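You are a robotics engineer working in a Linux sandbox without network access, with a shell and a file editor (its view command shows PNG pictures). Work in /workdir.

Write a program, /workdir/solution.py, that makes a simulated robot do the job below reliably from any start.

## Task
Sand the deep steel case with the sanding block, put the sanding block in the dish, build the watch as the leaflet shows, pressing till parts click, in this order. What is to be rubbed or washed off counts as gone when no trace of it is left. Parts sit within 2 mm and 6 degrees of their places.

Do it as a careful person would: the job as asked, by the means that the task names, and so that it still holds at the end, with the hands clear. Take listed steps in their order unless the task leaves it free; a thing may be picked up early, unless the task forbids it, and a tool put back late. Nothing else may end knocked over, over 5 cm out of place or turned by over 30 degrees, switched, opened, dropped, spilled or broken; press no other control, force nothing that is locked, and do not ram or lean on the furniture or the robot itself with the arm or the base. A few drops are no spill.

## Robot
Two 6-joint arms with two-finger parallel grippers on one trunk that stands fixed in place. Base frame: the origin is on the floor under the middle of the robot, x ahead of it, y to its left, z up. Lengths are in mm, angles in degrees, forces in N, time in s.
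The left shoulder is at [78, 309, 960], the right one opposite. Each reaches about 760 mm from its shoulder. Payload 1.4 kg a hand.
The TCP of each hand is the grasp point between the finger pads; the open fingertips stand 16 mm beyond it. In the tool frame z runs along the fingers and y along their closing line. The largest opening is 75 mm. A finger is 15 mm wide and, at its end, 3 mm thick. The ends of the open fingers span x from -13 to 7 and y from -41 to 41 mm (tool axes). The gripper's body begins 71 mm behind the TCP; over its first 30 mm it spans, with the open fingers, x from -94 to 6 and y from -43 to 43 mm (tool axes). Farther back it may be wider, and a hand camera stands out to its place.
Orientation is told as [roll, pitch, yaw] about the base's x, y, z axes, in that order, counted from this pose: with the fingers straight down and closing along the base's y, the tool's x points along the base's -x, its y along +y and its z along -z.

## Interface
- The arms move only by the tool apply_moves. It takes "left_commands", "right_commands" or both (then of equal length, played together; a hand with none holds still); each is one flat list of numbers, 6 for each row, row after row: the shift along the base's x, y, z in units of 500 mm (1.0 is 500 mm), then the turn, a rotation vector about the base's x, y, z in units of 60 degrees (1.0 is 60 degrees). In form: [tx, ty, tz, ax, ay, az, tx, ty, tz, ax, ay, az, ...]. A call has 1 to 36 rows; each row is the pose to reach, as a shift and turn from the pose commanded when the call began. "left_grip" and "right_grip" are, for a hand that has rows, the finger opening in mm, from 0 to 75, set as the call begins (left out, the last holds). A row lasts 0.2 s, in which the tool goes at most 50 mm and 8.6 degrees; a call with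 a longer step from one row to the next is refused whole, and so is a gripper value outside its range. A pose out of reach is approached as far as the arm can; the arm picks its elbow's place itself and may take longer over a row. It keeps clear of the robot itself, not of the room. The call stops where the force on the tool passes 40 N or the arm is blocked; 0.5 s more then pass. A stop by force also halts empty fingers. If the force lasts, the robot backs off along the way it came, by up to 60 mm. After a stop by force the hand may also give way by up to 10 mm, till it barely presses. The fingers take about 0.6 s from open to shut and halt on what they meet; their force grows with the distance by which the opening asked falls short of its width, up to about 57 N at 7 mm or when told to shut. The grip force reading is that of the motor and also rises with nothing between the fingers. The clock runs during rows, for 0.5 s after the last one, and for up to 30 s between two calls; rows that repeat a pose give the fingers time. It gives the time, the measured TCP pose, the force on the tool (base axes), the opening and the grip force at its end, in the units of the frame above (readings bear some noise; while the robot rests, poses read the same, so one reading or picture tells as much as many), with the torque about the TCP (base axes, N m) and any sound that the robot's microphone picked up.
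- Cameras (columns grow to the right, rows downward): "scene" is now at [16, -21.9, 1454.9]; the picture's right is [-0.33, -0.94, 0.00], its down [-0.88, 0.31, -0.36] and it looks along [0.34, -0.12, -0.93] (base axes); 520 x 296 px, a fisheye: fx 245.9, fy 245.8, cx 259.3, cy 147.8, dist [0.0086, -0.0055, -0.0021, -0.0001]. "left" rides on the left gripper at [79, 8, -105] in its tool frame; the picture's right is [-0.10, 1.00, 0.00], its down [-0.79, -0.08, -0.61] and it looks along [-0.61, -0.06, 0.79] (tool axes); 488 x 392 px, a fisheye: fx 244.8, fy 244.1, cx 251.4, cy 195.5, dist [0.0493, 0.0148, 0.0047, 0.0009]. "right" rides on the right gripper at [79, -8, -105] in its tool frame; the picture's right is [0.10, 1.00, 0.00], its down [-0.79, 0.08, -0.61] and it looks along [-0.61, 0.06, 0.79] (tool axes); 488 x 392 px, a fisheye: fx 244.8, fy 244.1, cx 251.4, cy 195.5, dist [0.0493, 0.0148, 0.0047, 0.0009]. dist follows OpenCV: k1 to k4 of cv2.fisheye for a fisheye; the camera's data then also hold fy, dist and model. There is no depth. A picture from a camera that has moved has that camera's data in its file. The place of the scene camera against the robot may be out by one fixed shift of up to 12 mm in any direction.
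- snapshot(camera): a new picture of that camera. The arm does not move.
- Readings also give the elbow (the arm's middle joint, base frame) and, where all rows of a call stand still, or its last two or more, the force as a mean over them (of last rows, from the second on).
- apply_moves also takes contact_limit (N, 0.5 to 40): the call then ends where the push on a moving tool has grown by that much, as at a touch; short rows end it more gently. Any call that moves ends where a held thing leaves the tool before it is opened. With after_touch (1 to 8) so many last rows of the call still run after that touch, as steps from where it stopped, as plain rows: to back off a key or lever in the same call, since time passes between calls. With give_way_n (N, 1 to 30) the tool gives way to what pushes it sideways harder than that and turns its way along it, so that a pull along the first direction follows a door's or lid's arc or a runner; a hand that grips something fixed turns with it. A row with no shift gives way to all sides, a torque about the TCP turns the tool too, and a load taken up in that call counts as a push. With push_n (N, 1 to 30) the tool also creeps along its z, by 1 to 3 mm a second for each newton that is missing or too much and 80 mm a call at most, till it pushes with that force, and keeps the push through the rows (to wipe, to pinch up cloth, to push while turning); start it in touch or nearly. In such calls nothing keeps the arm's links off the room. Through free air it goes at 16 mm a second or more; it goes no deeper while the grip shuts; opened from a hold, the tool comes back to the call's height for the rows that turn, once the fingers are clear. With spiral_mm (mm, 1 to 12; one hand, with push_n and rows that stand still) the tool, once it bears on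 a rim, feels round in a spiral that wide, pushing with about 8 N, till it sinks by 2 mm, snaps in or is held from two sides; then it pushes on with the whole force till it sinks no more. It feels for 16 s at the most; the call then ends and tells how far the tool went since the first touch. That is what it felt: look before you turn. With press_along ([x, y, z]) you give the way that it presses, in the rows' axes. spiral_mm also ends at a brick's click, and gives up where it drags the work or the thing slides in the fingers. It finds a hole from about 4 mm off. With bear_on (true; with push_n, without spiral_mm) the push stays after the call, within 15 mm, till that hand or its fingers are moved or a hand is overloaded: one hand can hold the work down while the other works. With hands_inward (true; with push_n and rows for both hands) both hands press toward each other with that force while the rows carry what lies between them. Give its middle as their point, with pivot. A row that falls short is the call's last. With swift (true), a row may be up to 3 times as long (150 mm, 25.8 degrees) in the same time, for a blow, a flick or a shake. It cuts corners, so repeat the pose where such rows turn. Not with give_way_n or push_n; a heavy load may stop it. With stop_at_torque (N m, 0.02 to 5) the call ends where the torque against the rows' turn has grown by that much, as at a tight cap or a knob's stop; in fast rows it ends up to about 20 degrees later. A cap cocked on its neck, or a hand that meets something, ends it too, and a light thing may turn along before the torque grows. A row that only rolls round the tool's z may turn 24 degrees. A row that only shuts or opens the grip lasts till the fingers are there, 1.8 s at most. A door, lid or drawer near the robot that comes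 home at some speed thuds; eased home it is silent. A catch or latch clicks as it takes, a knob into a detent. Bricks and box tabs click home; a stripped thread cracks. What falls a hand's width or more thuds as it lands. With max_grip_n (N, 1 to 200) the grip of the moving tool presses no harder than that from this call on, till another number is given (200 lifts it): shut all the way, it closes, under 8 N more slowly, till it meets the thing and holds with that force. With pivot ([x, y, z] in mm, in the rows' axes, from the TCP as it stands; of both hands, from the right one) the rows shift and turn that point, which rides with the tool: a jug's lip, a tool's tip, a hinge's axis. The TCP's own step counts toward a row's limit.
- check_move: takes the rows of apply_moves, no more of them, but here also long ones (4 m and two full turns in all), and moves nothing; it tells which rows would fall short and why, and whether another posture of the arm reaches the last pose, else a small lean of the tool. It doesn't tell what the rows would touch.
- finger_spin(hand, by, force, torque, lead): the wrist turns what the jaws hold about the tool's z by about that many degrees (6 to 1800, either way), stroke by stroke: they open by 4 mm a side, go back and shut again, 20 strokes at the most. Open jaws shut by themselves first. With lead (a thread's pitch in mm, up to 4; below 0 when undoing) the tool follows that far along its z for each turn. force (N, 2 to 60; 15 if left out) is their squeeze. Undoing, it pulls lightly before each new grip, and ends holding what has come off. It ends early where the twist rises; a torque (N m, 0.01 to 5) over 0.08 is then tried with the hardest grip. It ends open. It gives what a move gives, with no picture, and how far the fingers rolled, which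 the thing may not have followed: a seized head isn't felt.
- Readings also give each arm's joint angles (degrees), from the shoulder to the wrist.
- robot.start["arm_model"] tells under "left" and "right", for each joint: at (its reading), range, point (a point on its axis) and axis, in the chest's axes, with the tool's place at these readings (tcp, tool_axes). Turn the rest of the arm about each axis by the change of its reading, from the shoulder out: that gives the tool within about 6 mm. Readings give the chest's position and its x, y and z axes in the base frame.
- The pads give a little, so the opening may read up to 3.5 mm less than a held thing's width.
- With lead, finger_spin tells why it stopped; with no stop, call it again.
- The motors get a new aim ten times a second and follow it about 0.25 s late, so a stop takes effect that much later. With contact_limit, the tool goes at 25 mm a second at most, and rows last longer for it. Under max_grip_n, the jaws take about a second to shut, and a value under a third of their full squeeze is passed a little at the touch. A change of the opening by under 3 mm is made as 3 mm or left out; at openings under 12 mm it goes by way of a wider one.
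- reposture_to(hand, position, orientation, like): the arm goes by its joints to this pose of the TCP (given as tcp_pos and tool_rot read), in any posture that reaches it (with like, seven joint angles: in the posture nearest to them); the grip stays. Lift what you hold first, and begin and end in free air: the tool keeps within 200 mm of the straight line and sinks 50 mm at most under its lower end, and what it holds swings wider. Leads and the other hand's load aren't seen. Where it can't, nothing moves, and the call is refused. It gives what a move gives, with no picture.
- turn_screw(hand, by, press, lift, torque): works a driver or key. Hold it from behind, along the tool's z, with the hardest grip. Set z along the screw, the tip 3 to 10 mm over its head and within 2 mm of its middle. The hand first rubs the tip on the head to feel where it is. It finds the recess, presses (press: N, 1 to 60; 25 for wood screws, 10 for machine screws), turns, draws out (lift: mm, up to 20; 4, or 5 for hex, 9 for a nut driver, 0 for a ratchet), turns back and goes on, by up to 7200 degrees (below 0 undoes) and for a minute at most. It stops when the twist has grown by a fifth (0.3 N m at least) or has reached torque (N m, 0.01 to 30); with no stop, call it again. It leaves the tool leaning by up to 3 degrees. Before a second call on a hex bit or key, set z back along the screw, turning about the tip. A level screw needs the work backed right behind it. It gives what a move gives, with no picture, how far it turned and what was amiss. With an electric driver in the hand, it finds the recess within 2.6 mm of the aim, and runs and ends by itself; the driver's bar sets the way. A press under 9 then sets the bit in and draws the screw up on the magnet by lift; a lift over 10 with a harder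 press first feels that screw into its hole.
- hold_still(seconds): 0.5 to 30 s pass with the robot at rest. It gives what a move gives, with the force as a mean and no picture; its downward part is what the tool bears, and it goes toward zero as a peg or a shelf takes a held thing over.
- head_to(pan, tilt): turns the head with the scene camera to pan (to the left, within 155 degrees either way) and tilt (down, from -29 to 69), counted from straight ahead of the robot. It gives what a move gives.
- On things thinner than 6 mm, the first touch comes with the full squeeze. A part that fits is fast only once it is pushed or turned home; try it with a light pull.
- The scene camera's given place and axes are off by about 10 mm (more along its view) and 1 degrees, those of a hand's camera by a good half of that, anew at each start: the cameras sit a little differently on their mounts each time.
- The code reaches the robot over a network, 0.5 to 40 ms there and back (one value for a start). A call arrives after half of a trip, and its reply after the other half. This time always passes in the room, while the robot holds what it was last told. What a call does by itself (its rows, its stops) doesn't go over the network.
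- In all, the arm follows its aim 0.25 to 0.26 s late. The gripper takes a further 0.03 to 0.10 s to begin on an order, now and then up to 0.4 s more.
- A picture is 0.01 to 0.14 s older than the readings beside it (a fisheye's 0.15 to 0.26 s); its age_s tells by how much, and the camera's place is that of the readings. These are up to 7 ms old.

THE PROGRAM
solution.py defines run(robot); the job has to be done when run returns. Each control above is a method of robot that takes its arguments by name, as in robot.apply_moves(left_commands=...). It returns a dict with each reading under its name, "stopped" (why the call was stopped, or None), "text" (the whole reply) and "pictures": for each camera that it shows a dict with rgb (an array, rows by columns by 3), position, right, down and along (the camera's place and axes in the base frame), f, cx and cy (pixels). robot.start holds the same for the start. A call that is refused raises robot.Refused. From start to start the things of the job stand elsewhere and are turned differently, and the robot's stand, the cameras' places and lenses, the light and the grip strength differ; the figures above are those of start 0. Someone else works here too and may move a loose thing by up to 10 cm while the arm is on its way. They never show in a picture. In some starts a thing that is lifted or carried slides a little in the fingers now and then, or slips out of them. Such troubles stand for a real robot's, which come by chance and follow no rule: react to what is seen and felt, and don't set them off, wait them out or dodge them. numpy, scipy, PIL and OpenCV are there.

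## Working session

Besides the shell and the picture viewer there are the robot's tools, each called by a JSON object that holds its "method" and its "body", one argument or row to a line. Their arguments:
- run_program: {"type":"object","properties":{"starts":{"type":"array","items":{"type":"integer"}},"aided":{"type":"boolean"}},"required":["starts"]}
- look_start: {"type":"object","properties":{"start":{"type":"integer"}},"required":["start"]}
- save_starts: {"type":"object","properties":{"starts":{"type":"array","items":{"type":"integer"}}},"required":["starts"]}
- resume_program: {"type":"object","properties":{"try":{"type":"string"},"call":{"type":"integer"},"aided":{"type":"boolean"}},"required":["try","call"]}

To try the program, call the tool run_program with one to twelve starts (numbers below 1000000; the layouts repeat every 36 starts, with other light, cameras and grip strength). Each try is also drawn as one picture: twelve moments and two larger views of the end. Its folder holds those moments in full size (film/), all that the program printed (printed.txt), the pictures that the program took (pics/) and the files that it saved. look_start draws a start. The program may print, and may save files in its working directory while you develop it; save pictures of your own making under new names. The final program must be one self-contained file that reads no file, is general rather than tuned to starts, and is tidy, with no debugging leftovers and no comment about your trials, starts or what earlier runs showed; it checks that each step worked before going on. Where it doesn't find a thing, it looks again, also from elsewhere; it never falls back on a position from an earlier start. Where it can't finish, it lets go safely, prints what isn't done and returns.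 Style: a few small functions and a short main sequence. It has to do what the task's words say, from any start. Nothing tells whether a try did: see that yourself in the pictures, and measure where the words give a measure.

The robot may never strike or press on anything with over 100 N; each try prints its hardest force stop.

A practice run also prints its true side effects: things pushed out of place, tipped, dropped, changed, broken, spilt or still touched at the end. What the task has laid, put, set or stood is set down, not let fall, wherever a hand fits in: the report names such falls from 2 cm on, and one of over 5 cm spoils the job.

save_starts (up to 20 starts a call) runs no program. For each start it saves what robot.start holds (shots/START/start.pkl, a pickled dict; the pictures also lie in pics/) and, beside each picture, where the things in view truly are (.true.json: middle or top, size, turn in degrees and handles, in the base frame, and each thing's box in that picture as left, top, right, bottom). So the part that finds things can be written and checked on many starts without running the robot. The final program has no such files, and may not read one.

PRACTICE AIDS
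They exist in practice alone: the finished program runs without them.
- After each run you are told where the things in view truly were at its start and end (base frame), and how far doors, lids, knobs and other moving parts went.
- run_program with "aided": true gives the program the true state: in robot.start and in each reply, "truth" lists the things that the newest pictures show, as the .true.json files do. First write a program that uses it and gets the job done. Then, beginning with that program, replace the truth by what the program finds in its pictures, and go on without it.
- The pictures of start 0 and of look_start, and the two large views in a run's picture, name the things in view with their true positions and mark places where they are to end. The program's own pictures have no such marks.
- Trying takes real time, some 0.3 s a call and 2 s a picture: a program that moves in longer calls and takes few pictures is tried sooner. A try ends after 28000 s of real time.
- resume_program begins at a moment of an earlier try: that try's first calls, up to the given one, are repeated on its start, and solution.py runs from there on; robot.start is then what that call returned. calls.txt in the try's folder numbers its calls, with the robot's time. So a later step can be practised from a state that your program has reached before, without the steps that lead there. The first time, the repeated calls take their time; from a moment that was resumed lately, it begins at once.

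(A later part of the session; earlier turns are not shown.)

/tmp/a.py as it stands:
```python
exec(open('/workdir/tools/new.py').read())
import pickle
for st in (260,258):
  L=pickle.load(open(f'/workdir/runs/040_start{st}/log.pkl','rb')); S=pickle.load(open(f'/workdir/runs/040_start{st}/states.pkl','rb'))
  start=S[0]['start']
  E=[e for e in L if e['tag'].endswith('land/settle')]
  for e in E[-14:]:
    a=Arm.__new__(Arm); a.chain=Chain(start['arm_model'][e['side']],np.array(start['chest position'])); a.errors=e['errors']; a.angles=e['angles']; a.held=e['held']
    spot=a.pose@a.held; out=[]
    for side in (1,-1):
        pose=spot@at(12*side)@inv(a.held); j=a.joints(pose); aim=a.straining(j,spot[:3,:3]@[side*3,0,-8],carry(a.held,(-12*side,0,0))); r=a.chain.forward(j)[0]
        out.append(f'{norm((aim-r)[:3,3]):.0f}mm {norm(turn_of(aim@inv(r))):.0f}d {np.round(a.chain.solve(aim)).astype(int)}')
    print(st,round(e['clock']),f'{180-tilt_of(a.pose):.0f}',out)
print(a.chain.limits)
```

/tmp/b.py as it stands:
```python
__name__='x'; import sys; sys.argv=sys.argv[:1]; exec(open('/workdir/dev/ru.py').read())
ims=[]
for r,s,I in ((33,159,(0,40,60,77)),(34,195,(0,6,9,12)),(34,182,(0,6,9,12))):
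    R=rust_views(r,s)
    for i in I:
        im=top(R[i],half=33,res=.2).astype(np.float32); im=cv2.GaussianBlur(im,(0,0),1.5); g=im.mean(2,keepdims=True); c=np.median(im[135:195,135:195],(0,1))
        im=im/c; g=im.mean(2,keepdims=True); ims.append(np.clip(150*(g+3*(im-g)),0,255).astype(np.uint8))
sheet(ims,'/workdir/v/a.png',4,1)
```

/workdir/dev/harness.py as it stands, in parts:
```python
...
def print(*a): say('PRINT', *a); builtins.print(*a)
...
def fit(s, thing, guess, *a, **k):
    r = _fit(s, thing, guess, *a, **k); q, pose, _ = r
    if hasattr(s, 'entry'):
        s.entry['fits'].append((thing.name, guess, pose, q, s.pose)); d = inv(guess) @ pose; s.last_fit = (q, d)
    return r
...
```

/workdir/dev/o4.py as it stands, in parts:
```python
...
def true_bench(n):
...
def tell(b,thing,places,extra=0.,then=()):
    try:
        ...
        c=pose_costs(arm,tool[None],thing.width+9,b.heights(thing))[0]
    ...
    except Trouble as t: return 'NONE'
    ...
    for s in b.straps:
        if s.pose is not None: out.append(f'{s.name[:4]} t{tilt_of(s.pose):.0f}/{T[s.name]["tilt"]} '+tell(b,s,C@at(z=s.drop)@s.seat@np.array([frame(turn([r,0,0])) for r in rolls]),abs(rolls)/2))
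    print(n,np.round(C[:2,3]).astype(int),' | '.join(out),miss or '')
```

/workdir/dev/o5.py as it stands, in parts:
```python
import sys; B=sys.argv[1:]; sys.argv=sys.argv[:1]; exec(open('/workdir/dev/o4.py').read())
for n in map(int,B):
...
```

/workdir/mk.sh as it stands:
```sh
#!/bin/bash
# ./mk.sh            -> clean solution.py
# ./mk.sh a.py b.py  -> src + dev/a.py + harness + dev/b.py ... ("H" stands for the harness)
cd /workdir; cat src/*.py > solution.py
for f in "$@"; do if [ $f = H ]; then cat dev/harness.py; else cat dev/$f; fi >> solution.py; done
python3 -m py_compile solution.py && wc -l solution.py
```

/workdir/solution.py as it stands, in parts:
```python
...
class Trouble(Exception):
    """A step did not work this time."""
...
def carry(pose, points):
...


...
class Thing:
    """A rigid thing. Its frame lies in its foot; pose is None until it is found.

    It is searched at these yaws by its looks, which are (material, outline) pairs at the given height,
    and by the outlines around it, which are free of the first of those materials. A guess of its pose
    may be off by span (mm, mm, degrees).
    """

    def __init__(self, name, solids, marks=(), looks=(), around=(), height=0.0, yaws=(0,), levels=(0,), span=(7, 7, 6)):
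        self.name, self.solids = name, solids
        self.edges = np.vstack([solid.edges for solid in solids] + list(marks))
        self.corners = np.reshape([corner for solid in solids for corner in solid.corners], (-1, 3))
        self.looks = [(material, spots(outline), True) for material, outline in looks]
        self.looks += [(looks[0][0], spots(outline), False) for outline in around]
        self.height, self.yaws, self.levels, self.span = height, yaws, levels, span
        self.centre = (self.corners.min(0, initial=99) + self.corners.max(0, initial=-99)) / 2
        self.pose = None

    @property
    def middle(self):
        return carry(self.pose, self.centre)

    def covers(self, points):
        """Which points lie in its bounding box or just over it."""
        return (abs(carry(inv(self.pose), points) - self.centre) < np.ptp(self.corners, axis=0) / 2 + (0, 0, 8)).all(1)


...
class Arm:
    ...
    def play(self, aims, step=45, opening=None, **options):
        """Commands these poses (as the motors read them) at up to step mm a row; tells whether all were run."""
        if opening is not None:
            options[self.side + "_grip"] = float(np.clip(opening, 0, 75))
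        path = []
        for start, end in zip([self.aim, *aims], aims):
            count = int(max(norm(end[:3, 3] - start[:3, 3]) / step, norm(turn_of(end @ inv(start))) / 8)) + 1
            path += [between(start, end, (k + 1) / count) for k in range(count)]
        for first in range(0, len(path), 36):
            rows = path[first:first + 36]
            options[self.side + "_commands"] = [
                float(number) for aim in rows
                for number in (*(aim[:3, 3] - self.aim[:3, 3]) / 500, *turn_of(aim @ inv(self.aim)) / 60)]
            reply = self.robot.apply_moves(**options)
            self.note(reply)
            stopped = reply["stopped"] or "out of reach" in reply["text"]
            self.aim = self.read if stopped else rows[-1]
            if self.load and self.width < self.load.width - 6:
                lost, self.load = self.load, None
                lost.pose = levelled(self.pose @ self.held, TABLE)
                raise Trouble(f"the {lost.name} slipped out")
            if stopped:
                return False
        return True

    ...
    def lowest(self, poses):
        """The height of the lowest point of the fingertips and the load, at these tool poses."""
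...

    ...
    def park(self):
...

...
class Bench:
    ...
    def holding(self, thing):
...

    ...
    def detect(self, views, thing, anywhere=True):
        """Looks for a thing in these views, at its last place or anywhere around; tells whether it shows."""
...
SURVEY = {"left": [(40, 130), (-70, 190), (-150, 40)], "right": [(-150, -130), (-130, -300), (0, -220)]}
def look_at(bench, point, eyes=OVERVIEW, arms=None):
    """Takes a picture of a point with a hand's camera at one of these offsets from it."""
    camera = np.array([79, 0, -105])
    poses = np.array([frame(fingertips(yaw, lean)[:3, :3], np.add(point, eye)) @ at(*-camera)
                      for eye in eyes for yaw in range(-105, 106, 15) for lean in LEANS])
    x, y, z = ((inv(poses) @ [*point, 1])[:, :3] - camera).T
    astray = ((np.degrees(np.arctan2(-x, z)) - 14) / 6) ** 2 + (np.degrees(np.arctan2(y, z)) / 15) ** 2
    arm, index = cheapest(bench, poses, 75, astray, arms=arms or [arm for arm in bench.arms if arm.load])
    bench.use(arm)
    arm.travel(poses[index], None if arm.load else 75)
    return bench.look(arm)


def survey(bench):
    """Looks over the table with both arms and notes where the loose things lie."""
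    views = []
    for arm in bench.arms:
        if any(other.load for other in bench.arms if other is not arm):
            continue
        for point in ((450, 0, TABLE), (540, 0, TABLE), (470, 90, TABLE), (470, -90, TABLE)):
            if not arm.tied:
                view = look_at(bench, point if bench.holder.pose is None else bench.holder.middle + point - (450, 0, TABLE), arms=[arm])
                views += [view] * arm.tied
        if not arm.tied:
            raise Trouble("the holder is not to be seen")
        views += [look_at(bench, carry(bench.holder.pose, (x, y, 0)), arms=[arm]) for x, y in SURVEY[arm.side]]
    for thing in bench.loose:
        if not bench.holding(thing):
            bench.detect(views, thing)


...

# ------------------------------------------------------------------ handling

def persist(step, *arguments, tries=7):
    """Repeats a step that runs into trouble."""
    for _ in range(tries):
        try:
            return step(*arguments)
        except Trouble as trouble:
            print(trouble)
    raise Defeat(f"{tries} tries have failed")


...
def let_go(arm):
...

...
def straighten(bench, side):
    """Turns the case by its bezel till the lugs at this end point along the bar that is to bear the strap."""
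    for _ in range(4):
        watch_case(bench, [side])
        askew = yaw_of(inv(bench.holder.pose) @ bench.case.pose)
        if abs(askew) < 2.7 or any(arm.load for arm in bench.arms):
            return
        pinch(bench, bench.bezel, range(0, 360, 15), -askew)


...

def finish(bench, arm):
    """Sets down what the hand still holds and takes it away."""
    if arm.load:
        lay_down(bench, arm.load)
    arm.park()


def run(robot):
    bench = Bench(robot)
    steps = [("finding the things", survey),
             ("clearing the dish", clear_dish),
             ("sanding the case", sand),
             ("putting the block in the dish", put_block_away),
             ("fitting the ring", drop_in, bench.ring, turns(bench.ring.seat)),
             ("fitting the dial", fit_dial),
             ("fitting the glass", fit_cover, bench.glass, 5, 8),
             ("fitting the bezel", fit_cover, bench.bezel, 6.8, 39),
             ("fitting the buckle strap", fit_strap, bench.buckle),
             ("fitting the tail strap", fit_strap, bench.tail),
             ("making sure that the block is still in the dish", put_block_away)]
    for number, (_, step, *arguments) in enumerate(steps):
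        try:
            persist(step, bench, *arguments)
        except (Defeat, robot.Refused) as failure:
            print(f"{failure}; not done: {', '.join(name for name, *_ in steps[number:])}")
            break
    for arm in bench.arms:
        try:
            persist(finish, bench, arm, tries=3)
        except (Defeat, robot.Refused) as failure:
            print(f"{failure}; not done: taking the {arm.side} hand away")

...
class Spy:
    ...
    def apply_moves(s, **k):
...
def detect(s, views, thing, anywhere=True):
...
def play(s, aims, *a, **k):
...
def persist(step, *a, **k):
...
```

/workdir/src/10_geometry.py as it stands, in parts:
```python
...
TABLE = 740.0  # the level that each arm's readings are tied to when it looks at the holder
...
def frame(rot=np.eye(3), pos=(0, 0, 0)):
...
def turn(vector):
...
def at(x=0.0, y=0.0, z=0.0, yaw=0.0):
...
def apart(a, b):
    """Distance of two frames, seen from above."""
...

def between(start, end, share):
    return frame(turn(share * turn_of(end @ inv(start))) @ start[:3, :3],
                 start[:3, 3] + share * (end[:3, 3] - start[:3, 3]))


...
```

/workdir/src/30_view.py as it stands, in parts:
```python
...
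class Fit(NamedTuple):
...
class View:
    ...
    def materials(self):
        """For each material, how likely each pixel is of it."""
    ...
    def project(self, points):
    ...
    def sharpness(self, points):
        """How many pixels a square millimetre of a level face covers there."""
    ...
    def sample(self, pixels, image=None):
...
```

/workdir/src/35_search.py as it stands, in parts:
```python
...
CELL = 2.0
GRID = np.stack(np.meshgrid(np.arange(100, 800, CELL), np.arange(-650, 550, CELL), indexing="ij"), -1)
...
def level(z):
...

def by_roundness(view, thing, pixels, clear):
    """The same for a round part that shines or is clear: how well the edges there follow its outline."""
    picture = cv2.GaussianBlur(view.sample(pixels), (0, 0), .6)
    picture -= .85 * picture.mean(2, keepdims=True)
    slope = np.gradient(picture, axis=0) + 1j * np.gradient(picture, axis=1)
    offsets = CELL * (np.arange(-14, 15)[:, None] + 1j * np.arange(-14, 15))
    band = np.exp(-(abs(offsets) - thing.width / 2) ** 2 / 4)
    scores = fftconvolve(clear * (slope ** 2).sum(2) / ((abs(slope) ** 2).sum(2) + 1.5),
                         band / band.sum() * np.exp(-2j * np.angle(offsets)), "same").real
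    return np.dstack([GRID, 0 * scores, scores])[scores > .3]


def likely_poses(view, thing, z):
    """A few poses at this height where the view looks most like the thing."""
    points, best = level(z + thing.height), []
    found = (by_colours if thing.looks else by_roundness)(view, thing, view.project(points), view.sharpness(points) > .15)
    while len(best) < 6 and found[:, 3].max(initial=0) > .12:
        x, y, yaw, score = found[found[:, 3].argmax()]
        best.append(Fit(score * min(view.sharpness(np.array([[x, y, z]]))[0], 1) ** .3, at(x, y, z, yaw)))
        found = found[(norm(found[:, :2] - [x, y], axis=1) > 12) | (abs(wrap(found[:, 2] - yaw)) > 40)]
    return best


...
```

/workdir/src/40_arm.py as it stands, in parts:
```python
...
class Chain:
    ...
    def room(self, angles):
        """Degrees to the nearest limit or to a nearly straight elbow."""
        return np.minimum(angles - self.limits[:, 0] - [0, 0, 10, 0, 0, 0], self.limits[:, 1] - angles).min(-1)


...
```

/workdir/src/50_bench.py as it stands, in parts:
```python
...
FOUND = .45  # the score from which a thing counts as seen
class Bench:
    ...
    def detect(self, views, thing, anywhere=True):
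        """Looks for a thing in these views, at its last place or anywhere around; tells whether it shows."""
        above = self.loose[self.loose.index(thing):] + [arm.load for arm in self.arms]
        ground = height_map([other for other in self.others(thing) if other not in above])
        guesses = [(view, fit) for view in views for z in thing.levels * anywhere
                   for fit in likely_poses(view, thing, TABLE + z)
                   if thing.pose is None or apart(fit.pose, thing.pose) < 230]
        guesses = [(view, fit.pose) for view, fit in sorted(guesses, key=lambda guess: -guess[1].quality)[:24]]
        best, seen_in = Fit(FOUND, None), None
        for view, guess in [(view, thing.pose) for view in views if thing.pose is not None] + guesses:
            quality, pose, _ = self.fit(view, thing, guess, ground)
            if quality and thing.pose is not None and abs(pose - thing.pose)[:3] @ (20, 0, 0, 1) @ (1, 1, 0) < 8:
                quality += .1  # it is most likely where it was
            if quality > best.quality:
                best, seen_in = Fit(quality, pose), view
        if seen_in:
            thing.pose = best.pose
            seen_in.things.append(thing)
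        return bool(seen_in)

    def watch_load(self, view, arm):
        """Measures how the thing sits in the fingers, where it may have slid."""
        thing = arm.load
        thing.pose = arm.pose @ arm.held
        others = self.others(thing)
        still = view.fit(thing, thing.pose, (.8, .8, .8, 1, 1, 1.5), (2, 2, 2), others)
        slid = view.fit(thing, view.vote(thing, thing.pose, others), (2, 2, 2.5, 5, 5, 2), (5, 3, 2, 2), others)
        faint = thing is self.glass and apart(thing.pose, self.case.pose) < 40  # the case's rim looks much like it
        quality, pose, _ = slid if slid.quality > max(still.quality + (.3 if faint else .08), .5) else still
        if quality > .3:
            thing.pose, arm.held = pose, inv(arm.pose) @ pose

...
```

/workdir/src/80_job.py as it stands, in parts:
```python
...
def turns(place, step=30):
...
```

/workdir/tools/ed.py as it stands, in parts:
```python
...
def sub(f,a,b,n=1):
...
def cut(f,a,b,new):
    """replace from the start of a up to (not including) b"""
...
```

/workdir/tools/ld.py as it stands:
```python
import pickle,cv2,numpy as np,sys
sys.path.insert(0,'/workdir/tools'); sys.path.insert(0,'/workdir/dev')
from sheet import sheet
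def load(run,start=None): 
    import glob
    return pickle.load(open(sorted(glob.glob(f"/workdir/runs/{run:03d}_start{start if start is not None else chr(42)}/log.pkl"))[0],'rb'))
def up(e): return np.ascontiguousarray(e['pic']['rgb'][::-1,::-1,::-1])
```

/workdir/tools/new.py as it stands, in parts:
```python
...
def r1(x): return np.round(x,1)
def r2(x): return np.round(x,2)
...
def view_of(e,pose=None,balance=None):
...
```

```bash
cd /workdir && cat > dev/o6.py <<'E'
import sys; A=sys.argv[1:]; sys.argv=sys.argv[:1]
exec(open('/workdir/dev/o4.py').read())
from multiprocessing import Pool
def one(n):
    b,T=true_bench(n); C=b.case.pose; out=[]
    for p in b.round_parts:
        if p.pose is None: out.append('?'); continue
        if p is b.dial: pl=C@at(z=p.drop)@p.seat[None]
        else: pl=C@at(z=p.drop)@turns(p.seat)
        out.append(p.name.split()[-1][:4]+' '+tell(b,p,pl).replace(' x0','').replace(' x-0','').replace(' x1','').replace(' x-1',''))
    rolls=np.array([0,7,-7,14,-14])
    for s in b.straps:
        if s.pose is not None: out.append(f'{s.name[:4]} '+tell(b,s,C@at(z=s.drop)@s.seat@np.array([frame(turn([r,0,0])) for r in rolls]),abs(rolls)/2))
    return f'{n} {np.round(C[:2,3]).astype(int)} '+' | '.join(out)
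import os
for n in range(int(A[0]),36,int(A[1])): print(one(n),flush=True)
E
nproc; for k in 0 1; do python3 dev/o6.py $k 2 > /tmp/old$k.txt & done; wait
python3 - <<'E'
exec(open('/workdir/tools/ed.py').read())
sub('40','''        """Degrees to the nearest limit or to a nearly straight elbow."""
        return np.minimum(angles - self.limits[:, 0] - [0, 0, 10, 0, 0, 0], self.limits[:, 1] - angles).min(-1)''',
'''        """Degrees to the nearest limit, or mm to where the arm is stretched out if that is less."""
        bend = angles[..., 2] - 12
        return np.minimum(np.minimum(angles - self.limits[:, 0], self.limits[:, 1] - angles).min(-1), bend * abs(bend) / 50)''')
E
for k in 0 1; do python3 dev/o6.py $k 2 > /tmp/new$k.txt & done; wait; cat /tmp/old[01].txt | sort -n > /tmp/old.txt; cat /tmp/new[01].txt | sort -n > /tmp/new.txt
python3 - <<'E'
for a,b in zip(open('/tmp/old.txt'),open('/tmp/new.txt')):
    A,B=a.strip().split(' | '),b.strip().split(' | ')
    print(b.strip()); 
    d=[x for x,y in zip(A,B) if x.split(' c')[0]!=y.split(' c')[0] or ('RELAY' in x)!=('RELAY' in y)]
    if d: print('      was',' | '.join(d))
E
```

```text
2
0 [ 570 -100] ring r l35 x-3 c5 e42/85 | dial r l25 c2 e44/36 | glas r l30 x-4 c3 e47/73 | beze r l20 x-2 c1 e55/51 | buck r l20 x26 c1 e103/44 | tail r l14 x66 c0 e101/44
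      was 0 [ 570 -100] ring r l35 x-4 c5 e36/81 | glas r l30 x-3 c3 e47/76 | beze r l20 c1 e51/46 | buck r l14 x18 c0 e96/36 | tail r l8 x67 c0 e98/39
1 [ 420 -100] ring r l8 c0 e75/91 | dial r l2 c0 e87/82 | glas r l8 x-3 c0 e88/93 | beze r l8 x-3 c0 e107/93 | buck r l8 x33 c0 e148/81 | tail r l8 x55 c0 e136/103
2 [520   0] ring l l20 c1 e116/51 | dial l l20 x4 c1 e104/47 | glas l l20 c1 e129/51 | beze l l20 c1 e119/51 | buck l l2 x47 c0 e74/57 | tail r l8 x55 c0 e107/47
      was beze l l20 x-3 c1 e108/40
3 [570  50] ring l l20 x-4 c1 e51/36 | dial l l20 x3 c1 e47/37 | ? | beze l l25 c2 e99/54 | buck r l14 c0 RELAY | tail r l20 x78 c1 e92/44
      was beze l l20 x2 c1 e92/36 | tail r l20 x66 c1 e92/40
4 [ 520 -100] ring r l25 x-3 c2 e49/85 | dial r l8 x3 c0 e40/47 | glas r l20 x-3 c1 e56/76 | beze r l2 c0 e50/56 | buck r l-6 x48 c0 e122/56 | tail r l8 x55 c0 e108/68
      was glas r l14 x-3 c1 e34/56
5 [420 -50] ring l l2 c0 e97/53 | dial l l8 x3 c0 e90/48 | glas l l2 c0 e111/53 | beze l l2 c0 e96/53 | buck l l8 x51 c8 e87/76 | tail r l8 x55 c0 e129/97
6 [420 100] ring l l2 c0 e106/93 | dial l l8 x3 c0 e126/90 | glas l l2 c0 e118/93 | beze l l2 c0 e129/93 | buck l l-6 x36 c0 e84/109 | tail r l8 x55 c0 e115/62
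7 [ 520 -100] ring r l2 c0 e45/57 | dial r l8 x3 c0 e82/47 | glas r l2 c0 e69/57 | beze r l2 c0 e88/56 | buck r l14 x34 c0 e131/44 | tail r l8 x55 c0 e105/68
      was buck r l14 x42 c0 e132/41
8 [470 -50] ring l l20 c1 e123/58 | dial l l20 x3 c1 e102/58 | glas l l20 c1 e136/58 | beze r l14 x-3 c0 e45/65 | buck l l8 x35 c0 e56/51 | tail r l8 x55 c0 e127/81
      was 8 [470 -50] ring l l14 x-4 c0 e110/37 | dial l l14 x3 c0 e103/37 | glas l l14 x4 c0 e127/37 | beze r l14 x-2 c0 e44/66
9 [470  50] ring l l2 c0 e106/70 | dial l l8 x3 c0 e108/61 | glas l l2 c0 e122/70 | beze l l2 c0 e115/69 | buck r l20 x34 c2 e138/39 | tail r l8 x55 c0 e101/58
10 [470 -50] ring l l20 x3 c1 e115/58 | dial l l20 x3 c1 e105/58 | glas l l20 x4 c1 e133/51 | beze r l8 x-3 c0 e42/66 | buck l l8 x51 c1 e64/57 | tail r l8 x55 c0 e109/81
      was 10 [470 -50] ring l l14 x4 c0 e119/37 | dial l l14 x3 c0 e100/37 | glas l l14 x4 c0 e128/37
11 [520 -50] ring l l25 c2 e88/47 | dial l l25 x4 c2 e53/47 | glas l l25 c2 e106/47 | beze l l25 c2 e100/46 | buck r l20 x18 c1 e118/42 | tail r l8 x67 c0 e114/62
      was 11 [520 -50] ring l l25 x2 c2 e87/43 | buck r l20 x26 c1 e119/38
12 [470   0] ring l l8 x3 c0 e84/47 | dial l l8 x3 c0 e79/47 | glas l l8 x3 c0 e103/47 | beze l l8 x3 c0 e99/46 | buck l l8 x35 c0 e49/67 | tail r l8 x55 c0 e116/72
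13 [470 -50] ring l l20 c1 e116/58 | dial l l20 x4 c1 e103/51 | glas l l20 c1 e128/58 | beze l l20 c1 e116/57 | buck r l8 x33 c0 e111/44 | tail r l8 x55 c0 e122/81
      was 13 [470 -50] ring l l14 x4 c0 e106/37 | dial l l14 x3 c0 e92/37 | glas l l14 x4 c0 e120/37 | beze l l14 x3 c0 e110/37
14 [470   0] ring l l2 c0 e109/52 | dial l l8 x3 c0 e109/47 | glas l l2 c0 e124/52 | beze l l2 c0 e117/52 | buck l l8 x43 c1 e41/69 | tail r l8 x55 c0 e121/72
15 [470  50] ring l l2 c0 e76/65 | dial l l8 x3 c0 e84/61 | glas l l2 c0 e96/65 | beze l l2 c0 e93/65 | buck l l2 x47 c0 e83/86 | tail r l8 x55 c0 e119/58
16 [470 -50] ring l l20 c1 e93/55 | dial l l20 x3 c1 e76/57 | glas l l20 x-2 c1 e101/51 | beze l l20 x3 c1 e95/53 | buck r l8 x33 c0 e142/44 | tail r l8 x55 c0 e112/81
      was 16 [470 -50] ring l l14 x4 c0 e90/37 | dial l l14 x3 c0 e66/37 | glas l l14 x4 c0 e103/37 | beze l l14 x3 c0 e85/37
17 [570   0] ring l l25 x-2 c2 e82/35 | dial l l25 x4 c2 e69/35 | glas l l25 x4 c2 e95/35 | beze l l25 x-2 c2 e71/35 | buck l l8 x27 c2 e33/47 | tail r l-6 x80 c1 e82/39
      was buck l l2 x37 c1 e35/39 | tail r l-6 x68 c1 e84/36
18 [470 -50] ring r l14 x-4 c0 e44/68 | dial r l8 c0 e71/62 | glas r l8 c0 e41/66 | beze r l8 c0 e79/62 | buck r l8 c0 RELAY | tail r l8 x55 c0 e123/81
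      was 18 [470 -50] ring r l14 x-2 c0 e40/66 | buck l l8 c0 RELAY
19 [570 -50] ring l l2 c0 RELAY | dial l l8 c0 RELAY | glas l l2 c0 RELAY | beze r l25 x-4 c3 e39/54 | buck r l14 x18 c0 e52/40 | tail r l2 x71 c0 e96/39
      was buck r l14 x26 c0 e52/36
20 [470  50] ring l l8 x3 c0 e112/63 | dial l l8 x3 c0 e121/61 | glas l l8 x3 c0 e125/63 | beze l l8 x3 c0 e135/62 | buck r l25 x18 c1 e103/42 | tail r l8 x55 c0 e117/58
      was buck r l25 x26 c1 e101/37
21 [470   0] ring l l8 x3 c0 e119/47 | dial l l8 x3 c0 e106/47 | glas l l8 x3 c0 e131/47 | beze l l8 x3 c0 e118/46 | buck r l14 x10 c0 e117/45 | tail r l8 x55 c0 e94/72
      was buck r l14 x18 c0 e116/40
22 [570  50] ring l l20 x-4 c1 e81/36 | dial l l20 x3 c1 e80/37 | glas l l20 x-2 c1 e113/36 | beze l l25 x-2 c2 e112/50 | buck l l8 x43 c2 e42/47 | tail r l20 x78 c1 e74/44
      was beze l l20 x2 c1 e111/36 | buck l l2 x53 c1 e35/41 | tail r l20 x66 c1 e75/40
23 [470   0] ring l l8 x3 c0 e81/47 | dial l l8 x3 c0 e80/47 | glas l l2 c0 e89/53 | beze l l2 c0 e91/53 | buck r l14 c0 RELAY | tail r l8 x55 c0 e108/72
24 [470 100] ring l l2 c0 e101/78 | dial l l8 x3 c0 e120/73 | glas l l2 c0 e115/78 | beze l l2 c0 e124/77 | buck l l-6 x68 c4 e30/95 | tail l l8 x61 c0 e83/53
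25 [520   0] ring l l20 c1 e116/51 | dial l l20 x4 c1 e110/47 | glas l l20 c1 e130/51 | beze l l20 c1 e132/51 | buck l l2 x47 c0 e71/57 | tail r l8 x55 c0 e106/47
      was 25 [520   0] ring l l20 x-3 c1 e114/40 | glas l l20 x-3 c1 e129/40 | beze l l20 x-3 c1 e129/40
26 [470  50] ring l l2 c0 e101/65 | dial l l8 x3 c0 e108/61 | glas l l2 c0 e117/65 | beze l l2 c0 e115/65 | buck l l2 x37 c0 e87/73 | tail r l8 x55 c0 e116/58
27 [570  50] ring l l20 x-4 c1 e91/36 | dial l l20 x3 c1 e88/37 | glas l l20 x-2 c1 e119/36 | beze l l25 c2 e125/53 | buck l l8 x25 c0 e43/46 | tail r l20 x78 c1 e99/44
      was beze l l20 x2 c1 e119/36 | buck l l8 x33 c0 e37/49 | tail r l20 x66 c1 e98/40
28 [520 -50] ring l l25 c2 e111/47 | dial l l25 x3 c2 e82/47 | glas l l25 c2 e120/47 | beze r l14 x-2 c1 e40/49 | buck l l20 x42 c1 e46/45 | tail r l8 x55 c0 e113/60
      was 28 [520 -50] ring l l25 x2 c2 e113/43 | dial l l25 x2 c2 e75/43 | beze r l14 c0 e38/44 | buck l l14 x58 c0 e38/40
29 [470  50] ring l l8 x3 c0 e97/61 | dial l l2 c0 e79/66 | glas l l8 x3 c0 e114/61 | beze l l8 x3 c0 e108/61 | buck r l25 x18 c2 e115/42 | tail r l8 x55 c0 e118/58
      was buck r l25 x26 c2 e113/37
30 [520 -50] ring l l25 c2 e118/47 | dial r l14 c1 e39/45 | glas r l20 x-3 c1 e41/66 | beze r l14 c0 e56/47 | buck l l20 x42 c1 e76/45 | tail r l8 x55 c0 e102/60
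      was buck l l14 x50 c0 e70/36
31 [420 100] ring l l2 c0 e115/93 | dial l l8 x3 c0 e123/90 | glas l l2 c0 e130/93 | beze l l2 c0 e129/93 | buck l l-6 x44 c0 e117/109 | tail r l8 x55 c0 e98/62
32 [ 420 -100] ring l l20 x3 c1 e107/58 | dial r l8 x3 c0 e44/90 | glas r l8 x3 c0 e52/89 | beze r l8 x3 c0 e72/89 | buck r l-15 x51 c4 e130/37 | tail r l8 x55 c0 e137/103
      was 32 [ 420 -100] ring l l14 x3 c0 e112/38
33 [420  50] ring l l8 x3 c0 e125/80 | dial l l8 x3 c0 e118/80 | glas l l8 x3 c0 e138/80 | beze l l8 x3 c0 e132/80 | buck l l2 x47 c0 e48/102 | tail r l8 x55 c0 e129/77
      was buck l l2 x55 c0 e42/103
34 [470 -50] ring l l20 c1 e119/58 | dial r l8 x3 c0 e41/61 | glas l l20 c1 e132/58 | beze r l2 c0 e50/55 | buck r l8 c0 RELAY | tail r l8 x55 c0 e121/81
      was 34 [470 -50] ring l l14 x-4 c0 e106/37 | glas l l14 x4 c0 e124/37
35 [520 100] ring l l8 x3 c0 e52/49 | dial l l8 x3 c0 e61/48 | glas l l2 c0 e62/51 | beze l l2 c0 e71/50 | buck l l8 x35 c0 e75/65 | tail r l20 x78 c1 e111/39
```

```bash
cd /workdir && python3 - <<'E'
exec(open('/workdir/tools/ed.py').read())
cut('35','def by_roundness','def likely_poses','''def slopes(picture):
    """A map's gradients, as complex numbers."""
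    picture = cv2.GaussianBlur(picture, (0, 0), .6)
    return np.gradient(picture, axis=0) + 1j * np.gradient(picture, axis=1)


def circled(directions, radius, order):
    """How well a map of directions points to each cell from a circle round it; with order 2, to it or away."""
    offsets = CELL * (np.arange(-14, 15)[:, None] + 1j * np.arange(-14, 15))
    band = np.exp(-(abs(offsets) - radius) ** 2 / 4)
    return fftconvolve(directions, band / band.sum() * np.exp(-1j * order * np.angle(offsets)), "same").real


def by_roundness(view, thing, pixels, clear):
    """The same for a round part that shines or is clear: how well the edges there follow its outline."""
    picture = view.sample(pixels)
    slope = slopes(picture - .85 * picture.mean(2, keepdims=True))
    scores = circled(clear * (slope ** 2).sum(2) / ((abs(slope) ** 2).sum(2) + 1.5), thing.width / 2, 2)
    return np.dstack([GRID, 0 * scores, scores])[scores > .3]


def glass_on_table(view):
    """On the bare table the glass shows only by a faint step to green, which runs all round its rim."""
    points = level(TABLE + 2.5)
    pixels = view.project(points)
    table = view.sample(pixels, cv2.erode(cv2.blur(view.materials["table"], (5, 5)), np.ones((3, 3)))) > .5
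    slope = slopes(view.sample(pixels, cv2.GaussianBlur(np.log(view.rgb + 8) @ np.float32([-25, 100, -75]), (0, 0), 1)))
    scores = circled(table * (view.sharpness(points) > .15) * slope / np.sqrt(abs(slope) ** 2 + .04), 20.5, 1).clip(0)
    near = norm(GRID - GRID.reshape(-1, 2)[scores.argmax()], axis=2) < 5
    return Fit(scores.max() ** 2, at(*np.average(GRID[near], 0, scores[near] ** 6 + 1e-9), TABLE))


''')
cut('50','''        best, seen_in = Fit(FOUND, None), None''','''    def watch_load''','''        guesses = [(view, thing.pose) for view in views if thing.pose is not None] + guesses
        fits = [(view, self.fit(view, thing, guess, ground)) for view, guess in guesses]
        fits += [(view, glass_on_table(view)) for view in views if thing is self.glass]
        best, seen_in = Fit(FOUND, None), None
        for view, (quality, pose, _) in fits:
            if quality and thing.pose is not None and unmoved(pose, thing.pose):
                quality += .1
            if quality > best.quality:
                best, seen_in = Fit(quality, pose), view
        if seen_in:
            thing.pose = best.pose
            seen_in.things.append(thing)
        return bool(seen_in)

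''')
sub('10','''def between(''','''def unmoved(a, b):
    return apart(a, b) + 20 * norm(a[:2, 0] - b[:2, 0]) < 7


def between(''')
E
cat > dev/g6.py <<'E'
exec(open('/workdir/tools/new.py').read())
import os,time
L=load(41,260); G=at(*(L[74]['things']['holder'][:3,3]+(-133,65.5,0)))
for i in (75,84,85,89,90,91,92,93,95,113,114): 
    f=glass_on_table(view_of(L[i])); print(i,r2(f.quality),r1((f.pose-G)[:2,3]),end='; ')
print()
for d in sorted(glob.glob('/workdir/runs/04[01]_*')+glob.glob('/workdir/runs/03[2]_*')):
    if not os.path.exists(d+'/log.pkl') or d.endswith('260'): continue
    L=pickle.load(open(d+'/log.pkl','rb')); L=L[:10]+L[10::4]; t=time.time()
    Q=[glass_on_table(view_of(e)).quality for e in L]; print(d[-12:],len(Q),r2(np.sort(Q)[-3:]),np.argmax(Q),r2((time.time()-t)/len(Q)))
E
python3 dev/g6.py
```

```text
75 0.75 [-0.8 -1.1]; 84 0.65 [-0.1  0.3]; 85 0.64 [0.9 1.3]; 89 0.65 [-0.3  1. ]; 90 0.69 [ 0.2 -0.4]; 91 0.64 [1.7 0.9]; 92 0.56 [0.2 0. ]; 93 0.71 [-0.7  1.5]; 95 0.69 [-0.3  0.2]; 113 0.38 [-1.   1.8]; 114 0.64 [-0.6  1.3]; 
s/032_start1 29 [0.21 0.26 0.26] 0 0.1
/032_start10 62 [0.21 0.24 0.26] 19 0.09
s/032_start2 22 [0.21 0.21 0.23] 7 0.09
s/032_start6 43 [0.23 0.25 0.26] 28 0.1
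s/032_start9 24 [0.19 0.2  0.24] 21 0.1
040_start257 28 [0.18 0.23 0.25] 6 0.1
040_start258 28 [0.19 0.19 0.29] 3 0.1
040_start284 8 [0.2  0.25 0.29] 6 0.09
041_start253 38 [0.21 0.24 0.29] 26 0.09
041_start269 16 [0.19 0.19 0.21] 7 0.1
041_start284 40 [0.23 0.23 0.24] 3 0.1
```

```bash
cd /workdir && python3 - <<'E'
exec(open('/workdir/tools/ed.py').read())
cut('70','def survey','# ------------------------------------------------------------------ handling','''def find_holder(bench, arm):
    """Ties an arm's readings to the holder; gives the view that shows it."""
    middle = (450, 0, TABLE) if bench.holder.pose is None else bench.holder.middle
    for offset in ((0, 0, 0), (90, 0, 0), (20, 90, 0), (20, -90, 0)):
        view = look_at(bench, np.add(middle, offset), arms=[arm])
        if arm.tied:
            return view
    raise Trouble("the holder is not to be seen")


def survey(bench):
    """Looks over the table, with both arms unless one is loaded, and notes where the loose things lie."""
    views = []
    for arm in bench.loaded or bench.arms:
        if not arm.tied:
            views.append(find_holder(bench, arm))
        views += [look_at(bench, carry(bench.holder.pose, (x, y, 0)), arms=[arm]) for x, y in SURVEY[arm.side]]
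    for thing in bench.loose:
        if not bench.holding(thing):
            bench.detect(views, thing)


def search(bench, thing, anew=False):
    """Looks for a thing around its last place, then all over the table."""
    last = bench.holder.middle - (100, 0, 0) if thing.pose is None else thing.middle
    if anew:
        thing.pose = None
    for offset in ((0, 0), (-70, 70), (-70, -70), (50, 70), (50, -70)):
        view = look_at(bench, (*last[:2] + offset, TABLE))
        for tray in bench.trays:  # it may have been moved with the tray that it lies on
            if tray is not thing:
                bench.detect([view], tray)
        if bench.detect([view], thing):
            return
    thing.pose = None
    survey(bench)
    if thing.pose is None:
        raise Trouble(f"the {thing.name} is not to be seen")


''')
sub('70','arms=arms or [arm for arm in bench.arms if arm.load])','arms=arms or bench.loaded)')
sub('70','''        except Trouble as trouble:
            print(trouble)''','''        except (Trouble, ValueError, cv2.error) as trouble:  # the last two: a picture gave nothing to go by
            print(trouble)''')
sub('50','''    @property
    def clicks''','''    @property
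    def loaded(self):
        return [arm for arm in self.arms if arm.load]

    @property
    def clicks''')
sub('80','any(arm.load for arm in bench.arms)','bench.loaded')
sub('40','''            reply = self.robot.apply_moves(**options)
''','''            try:
                reply = self.robot.apply_moves(**options)
            except self.robot.Refused as refusal:
                raise Trouble(f"a move was refused: {refusal}") from None
''')
cut('80','def finish','def run','''def finish(bench, arm):
    """Sets down what the hand still holds, if need be right where it is, and takes the hand away."""
    try:
        if arm.load:
            persist(lay_down, bench, arm.load, tries=3)
    except Defeat:
        if arm.load:
            arm.play([at(z=TABLE - arm.lowest(arm.pose)) @ arm.aim], 5, contact_limit=10)
            let_go(arm)
    arm.park()


''')
sub('80','''        except (Defeat, robot.Refused) as failure:
            print(f"{failure}; not done: {''','''        except Defeat as failure:
            print(f"{failure}; not done: {''')
sub('80','''        except (Defeat, robot.Refused) as failure:''','''        except Defeat as failure:''')
E
cat dev/nosand.py; ./mk.sh nosand.py H; echo "CLOCK_LIMIT=1500" >> solution.py
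```

```text
def sand(bench): pass
1764 solution.py
```

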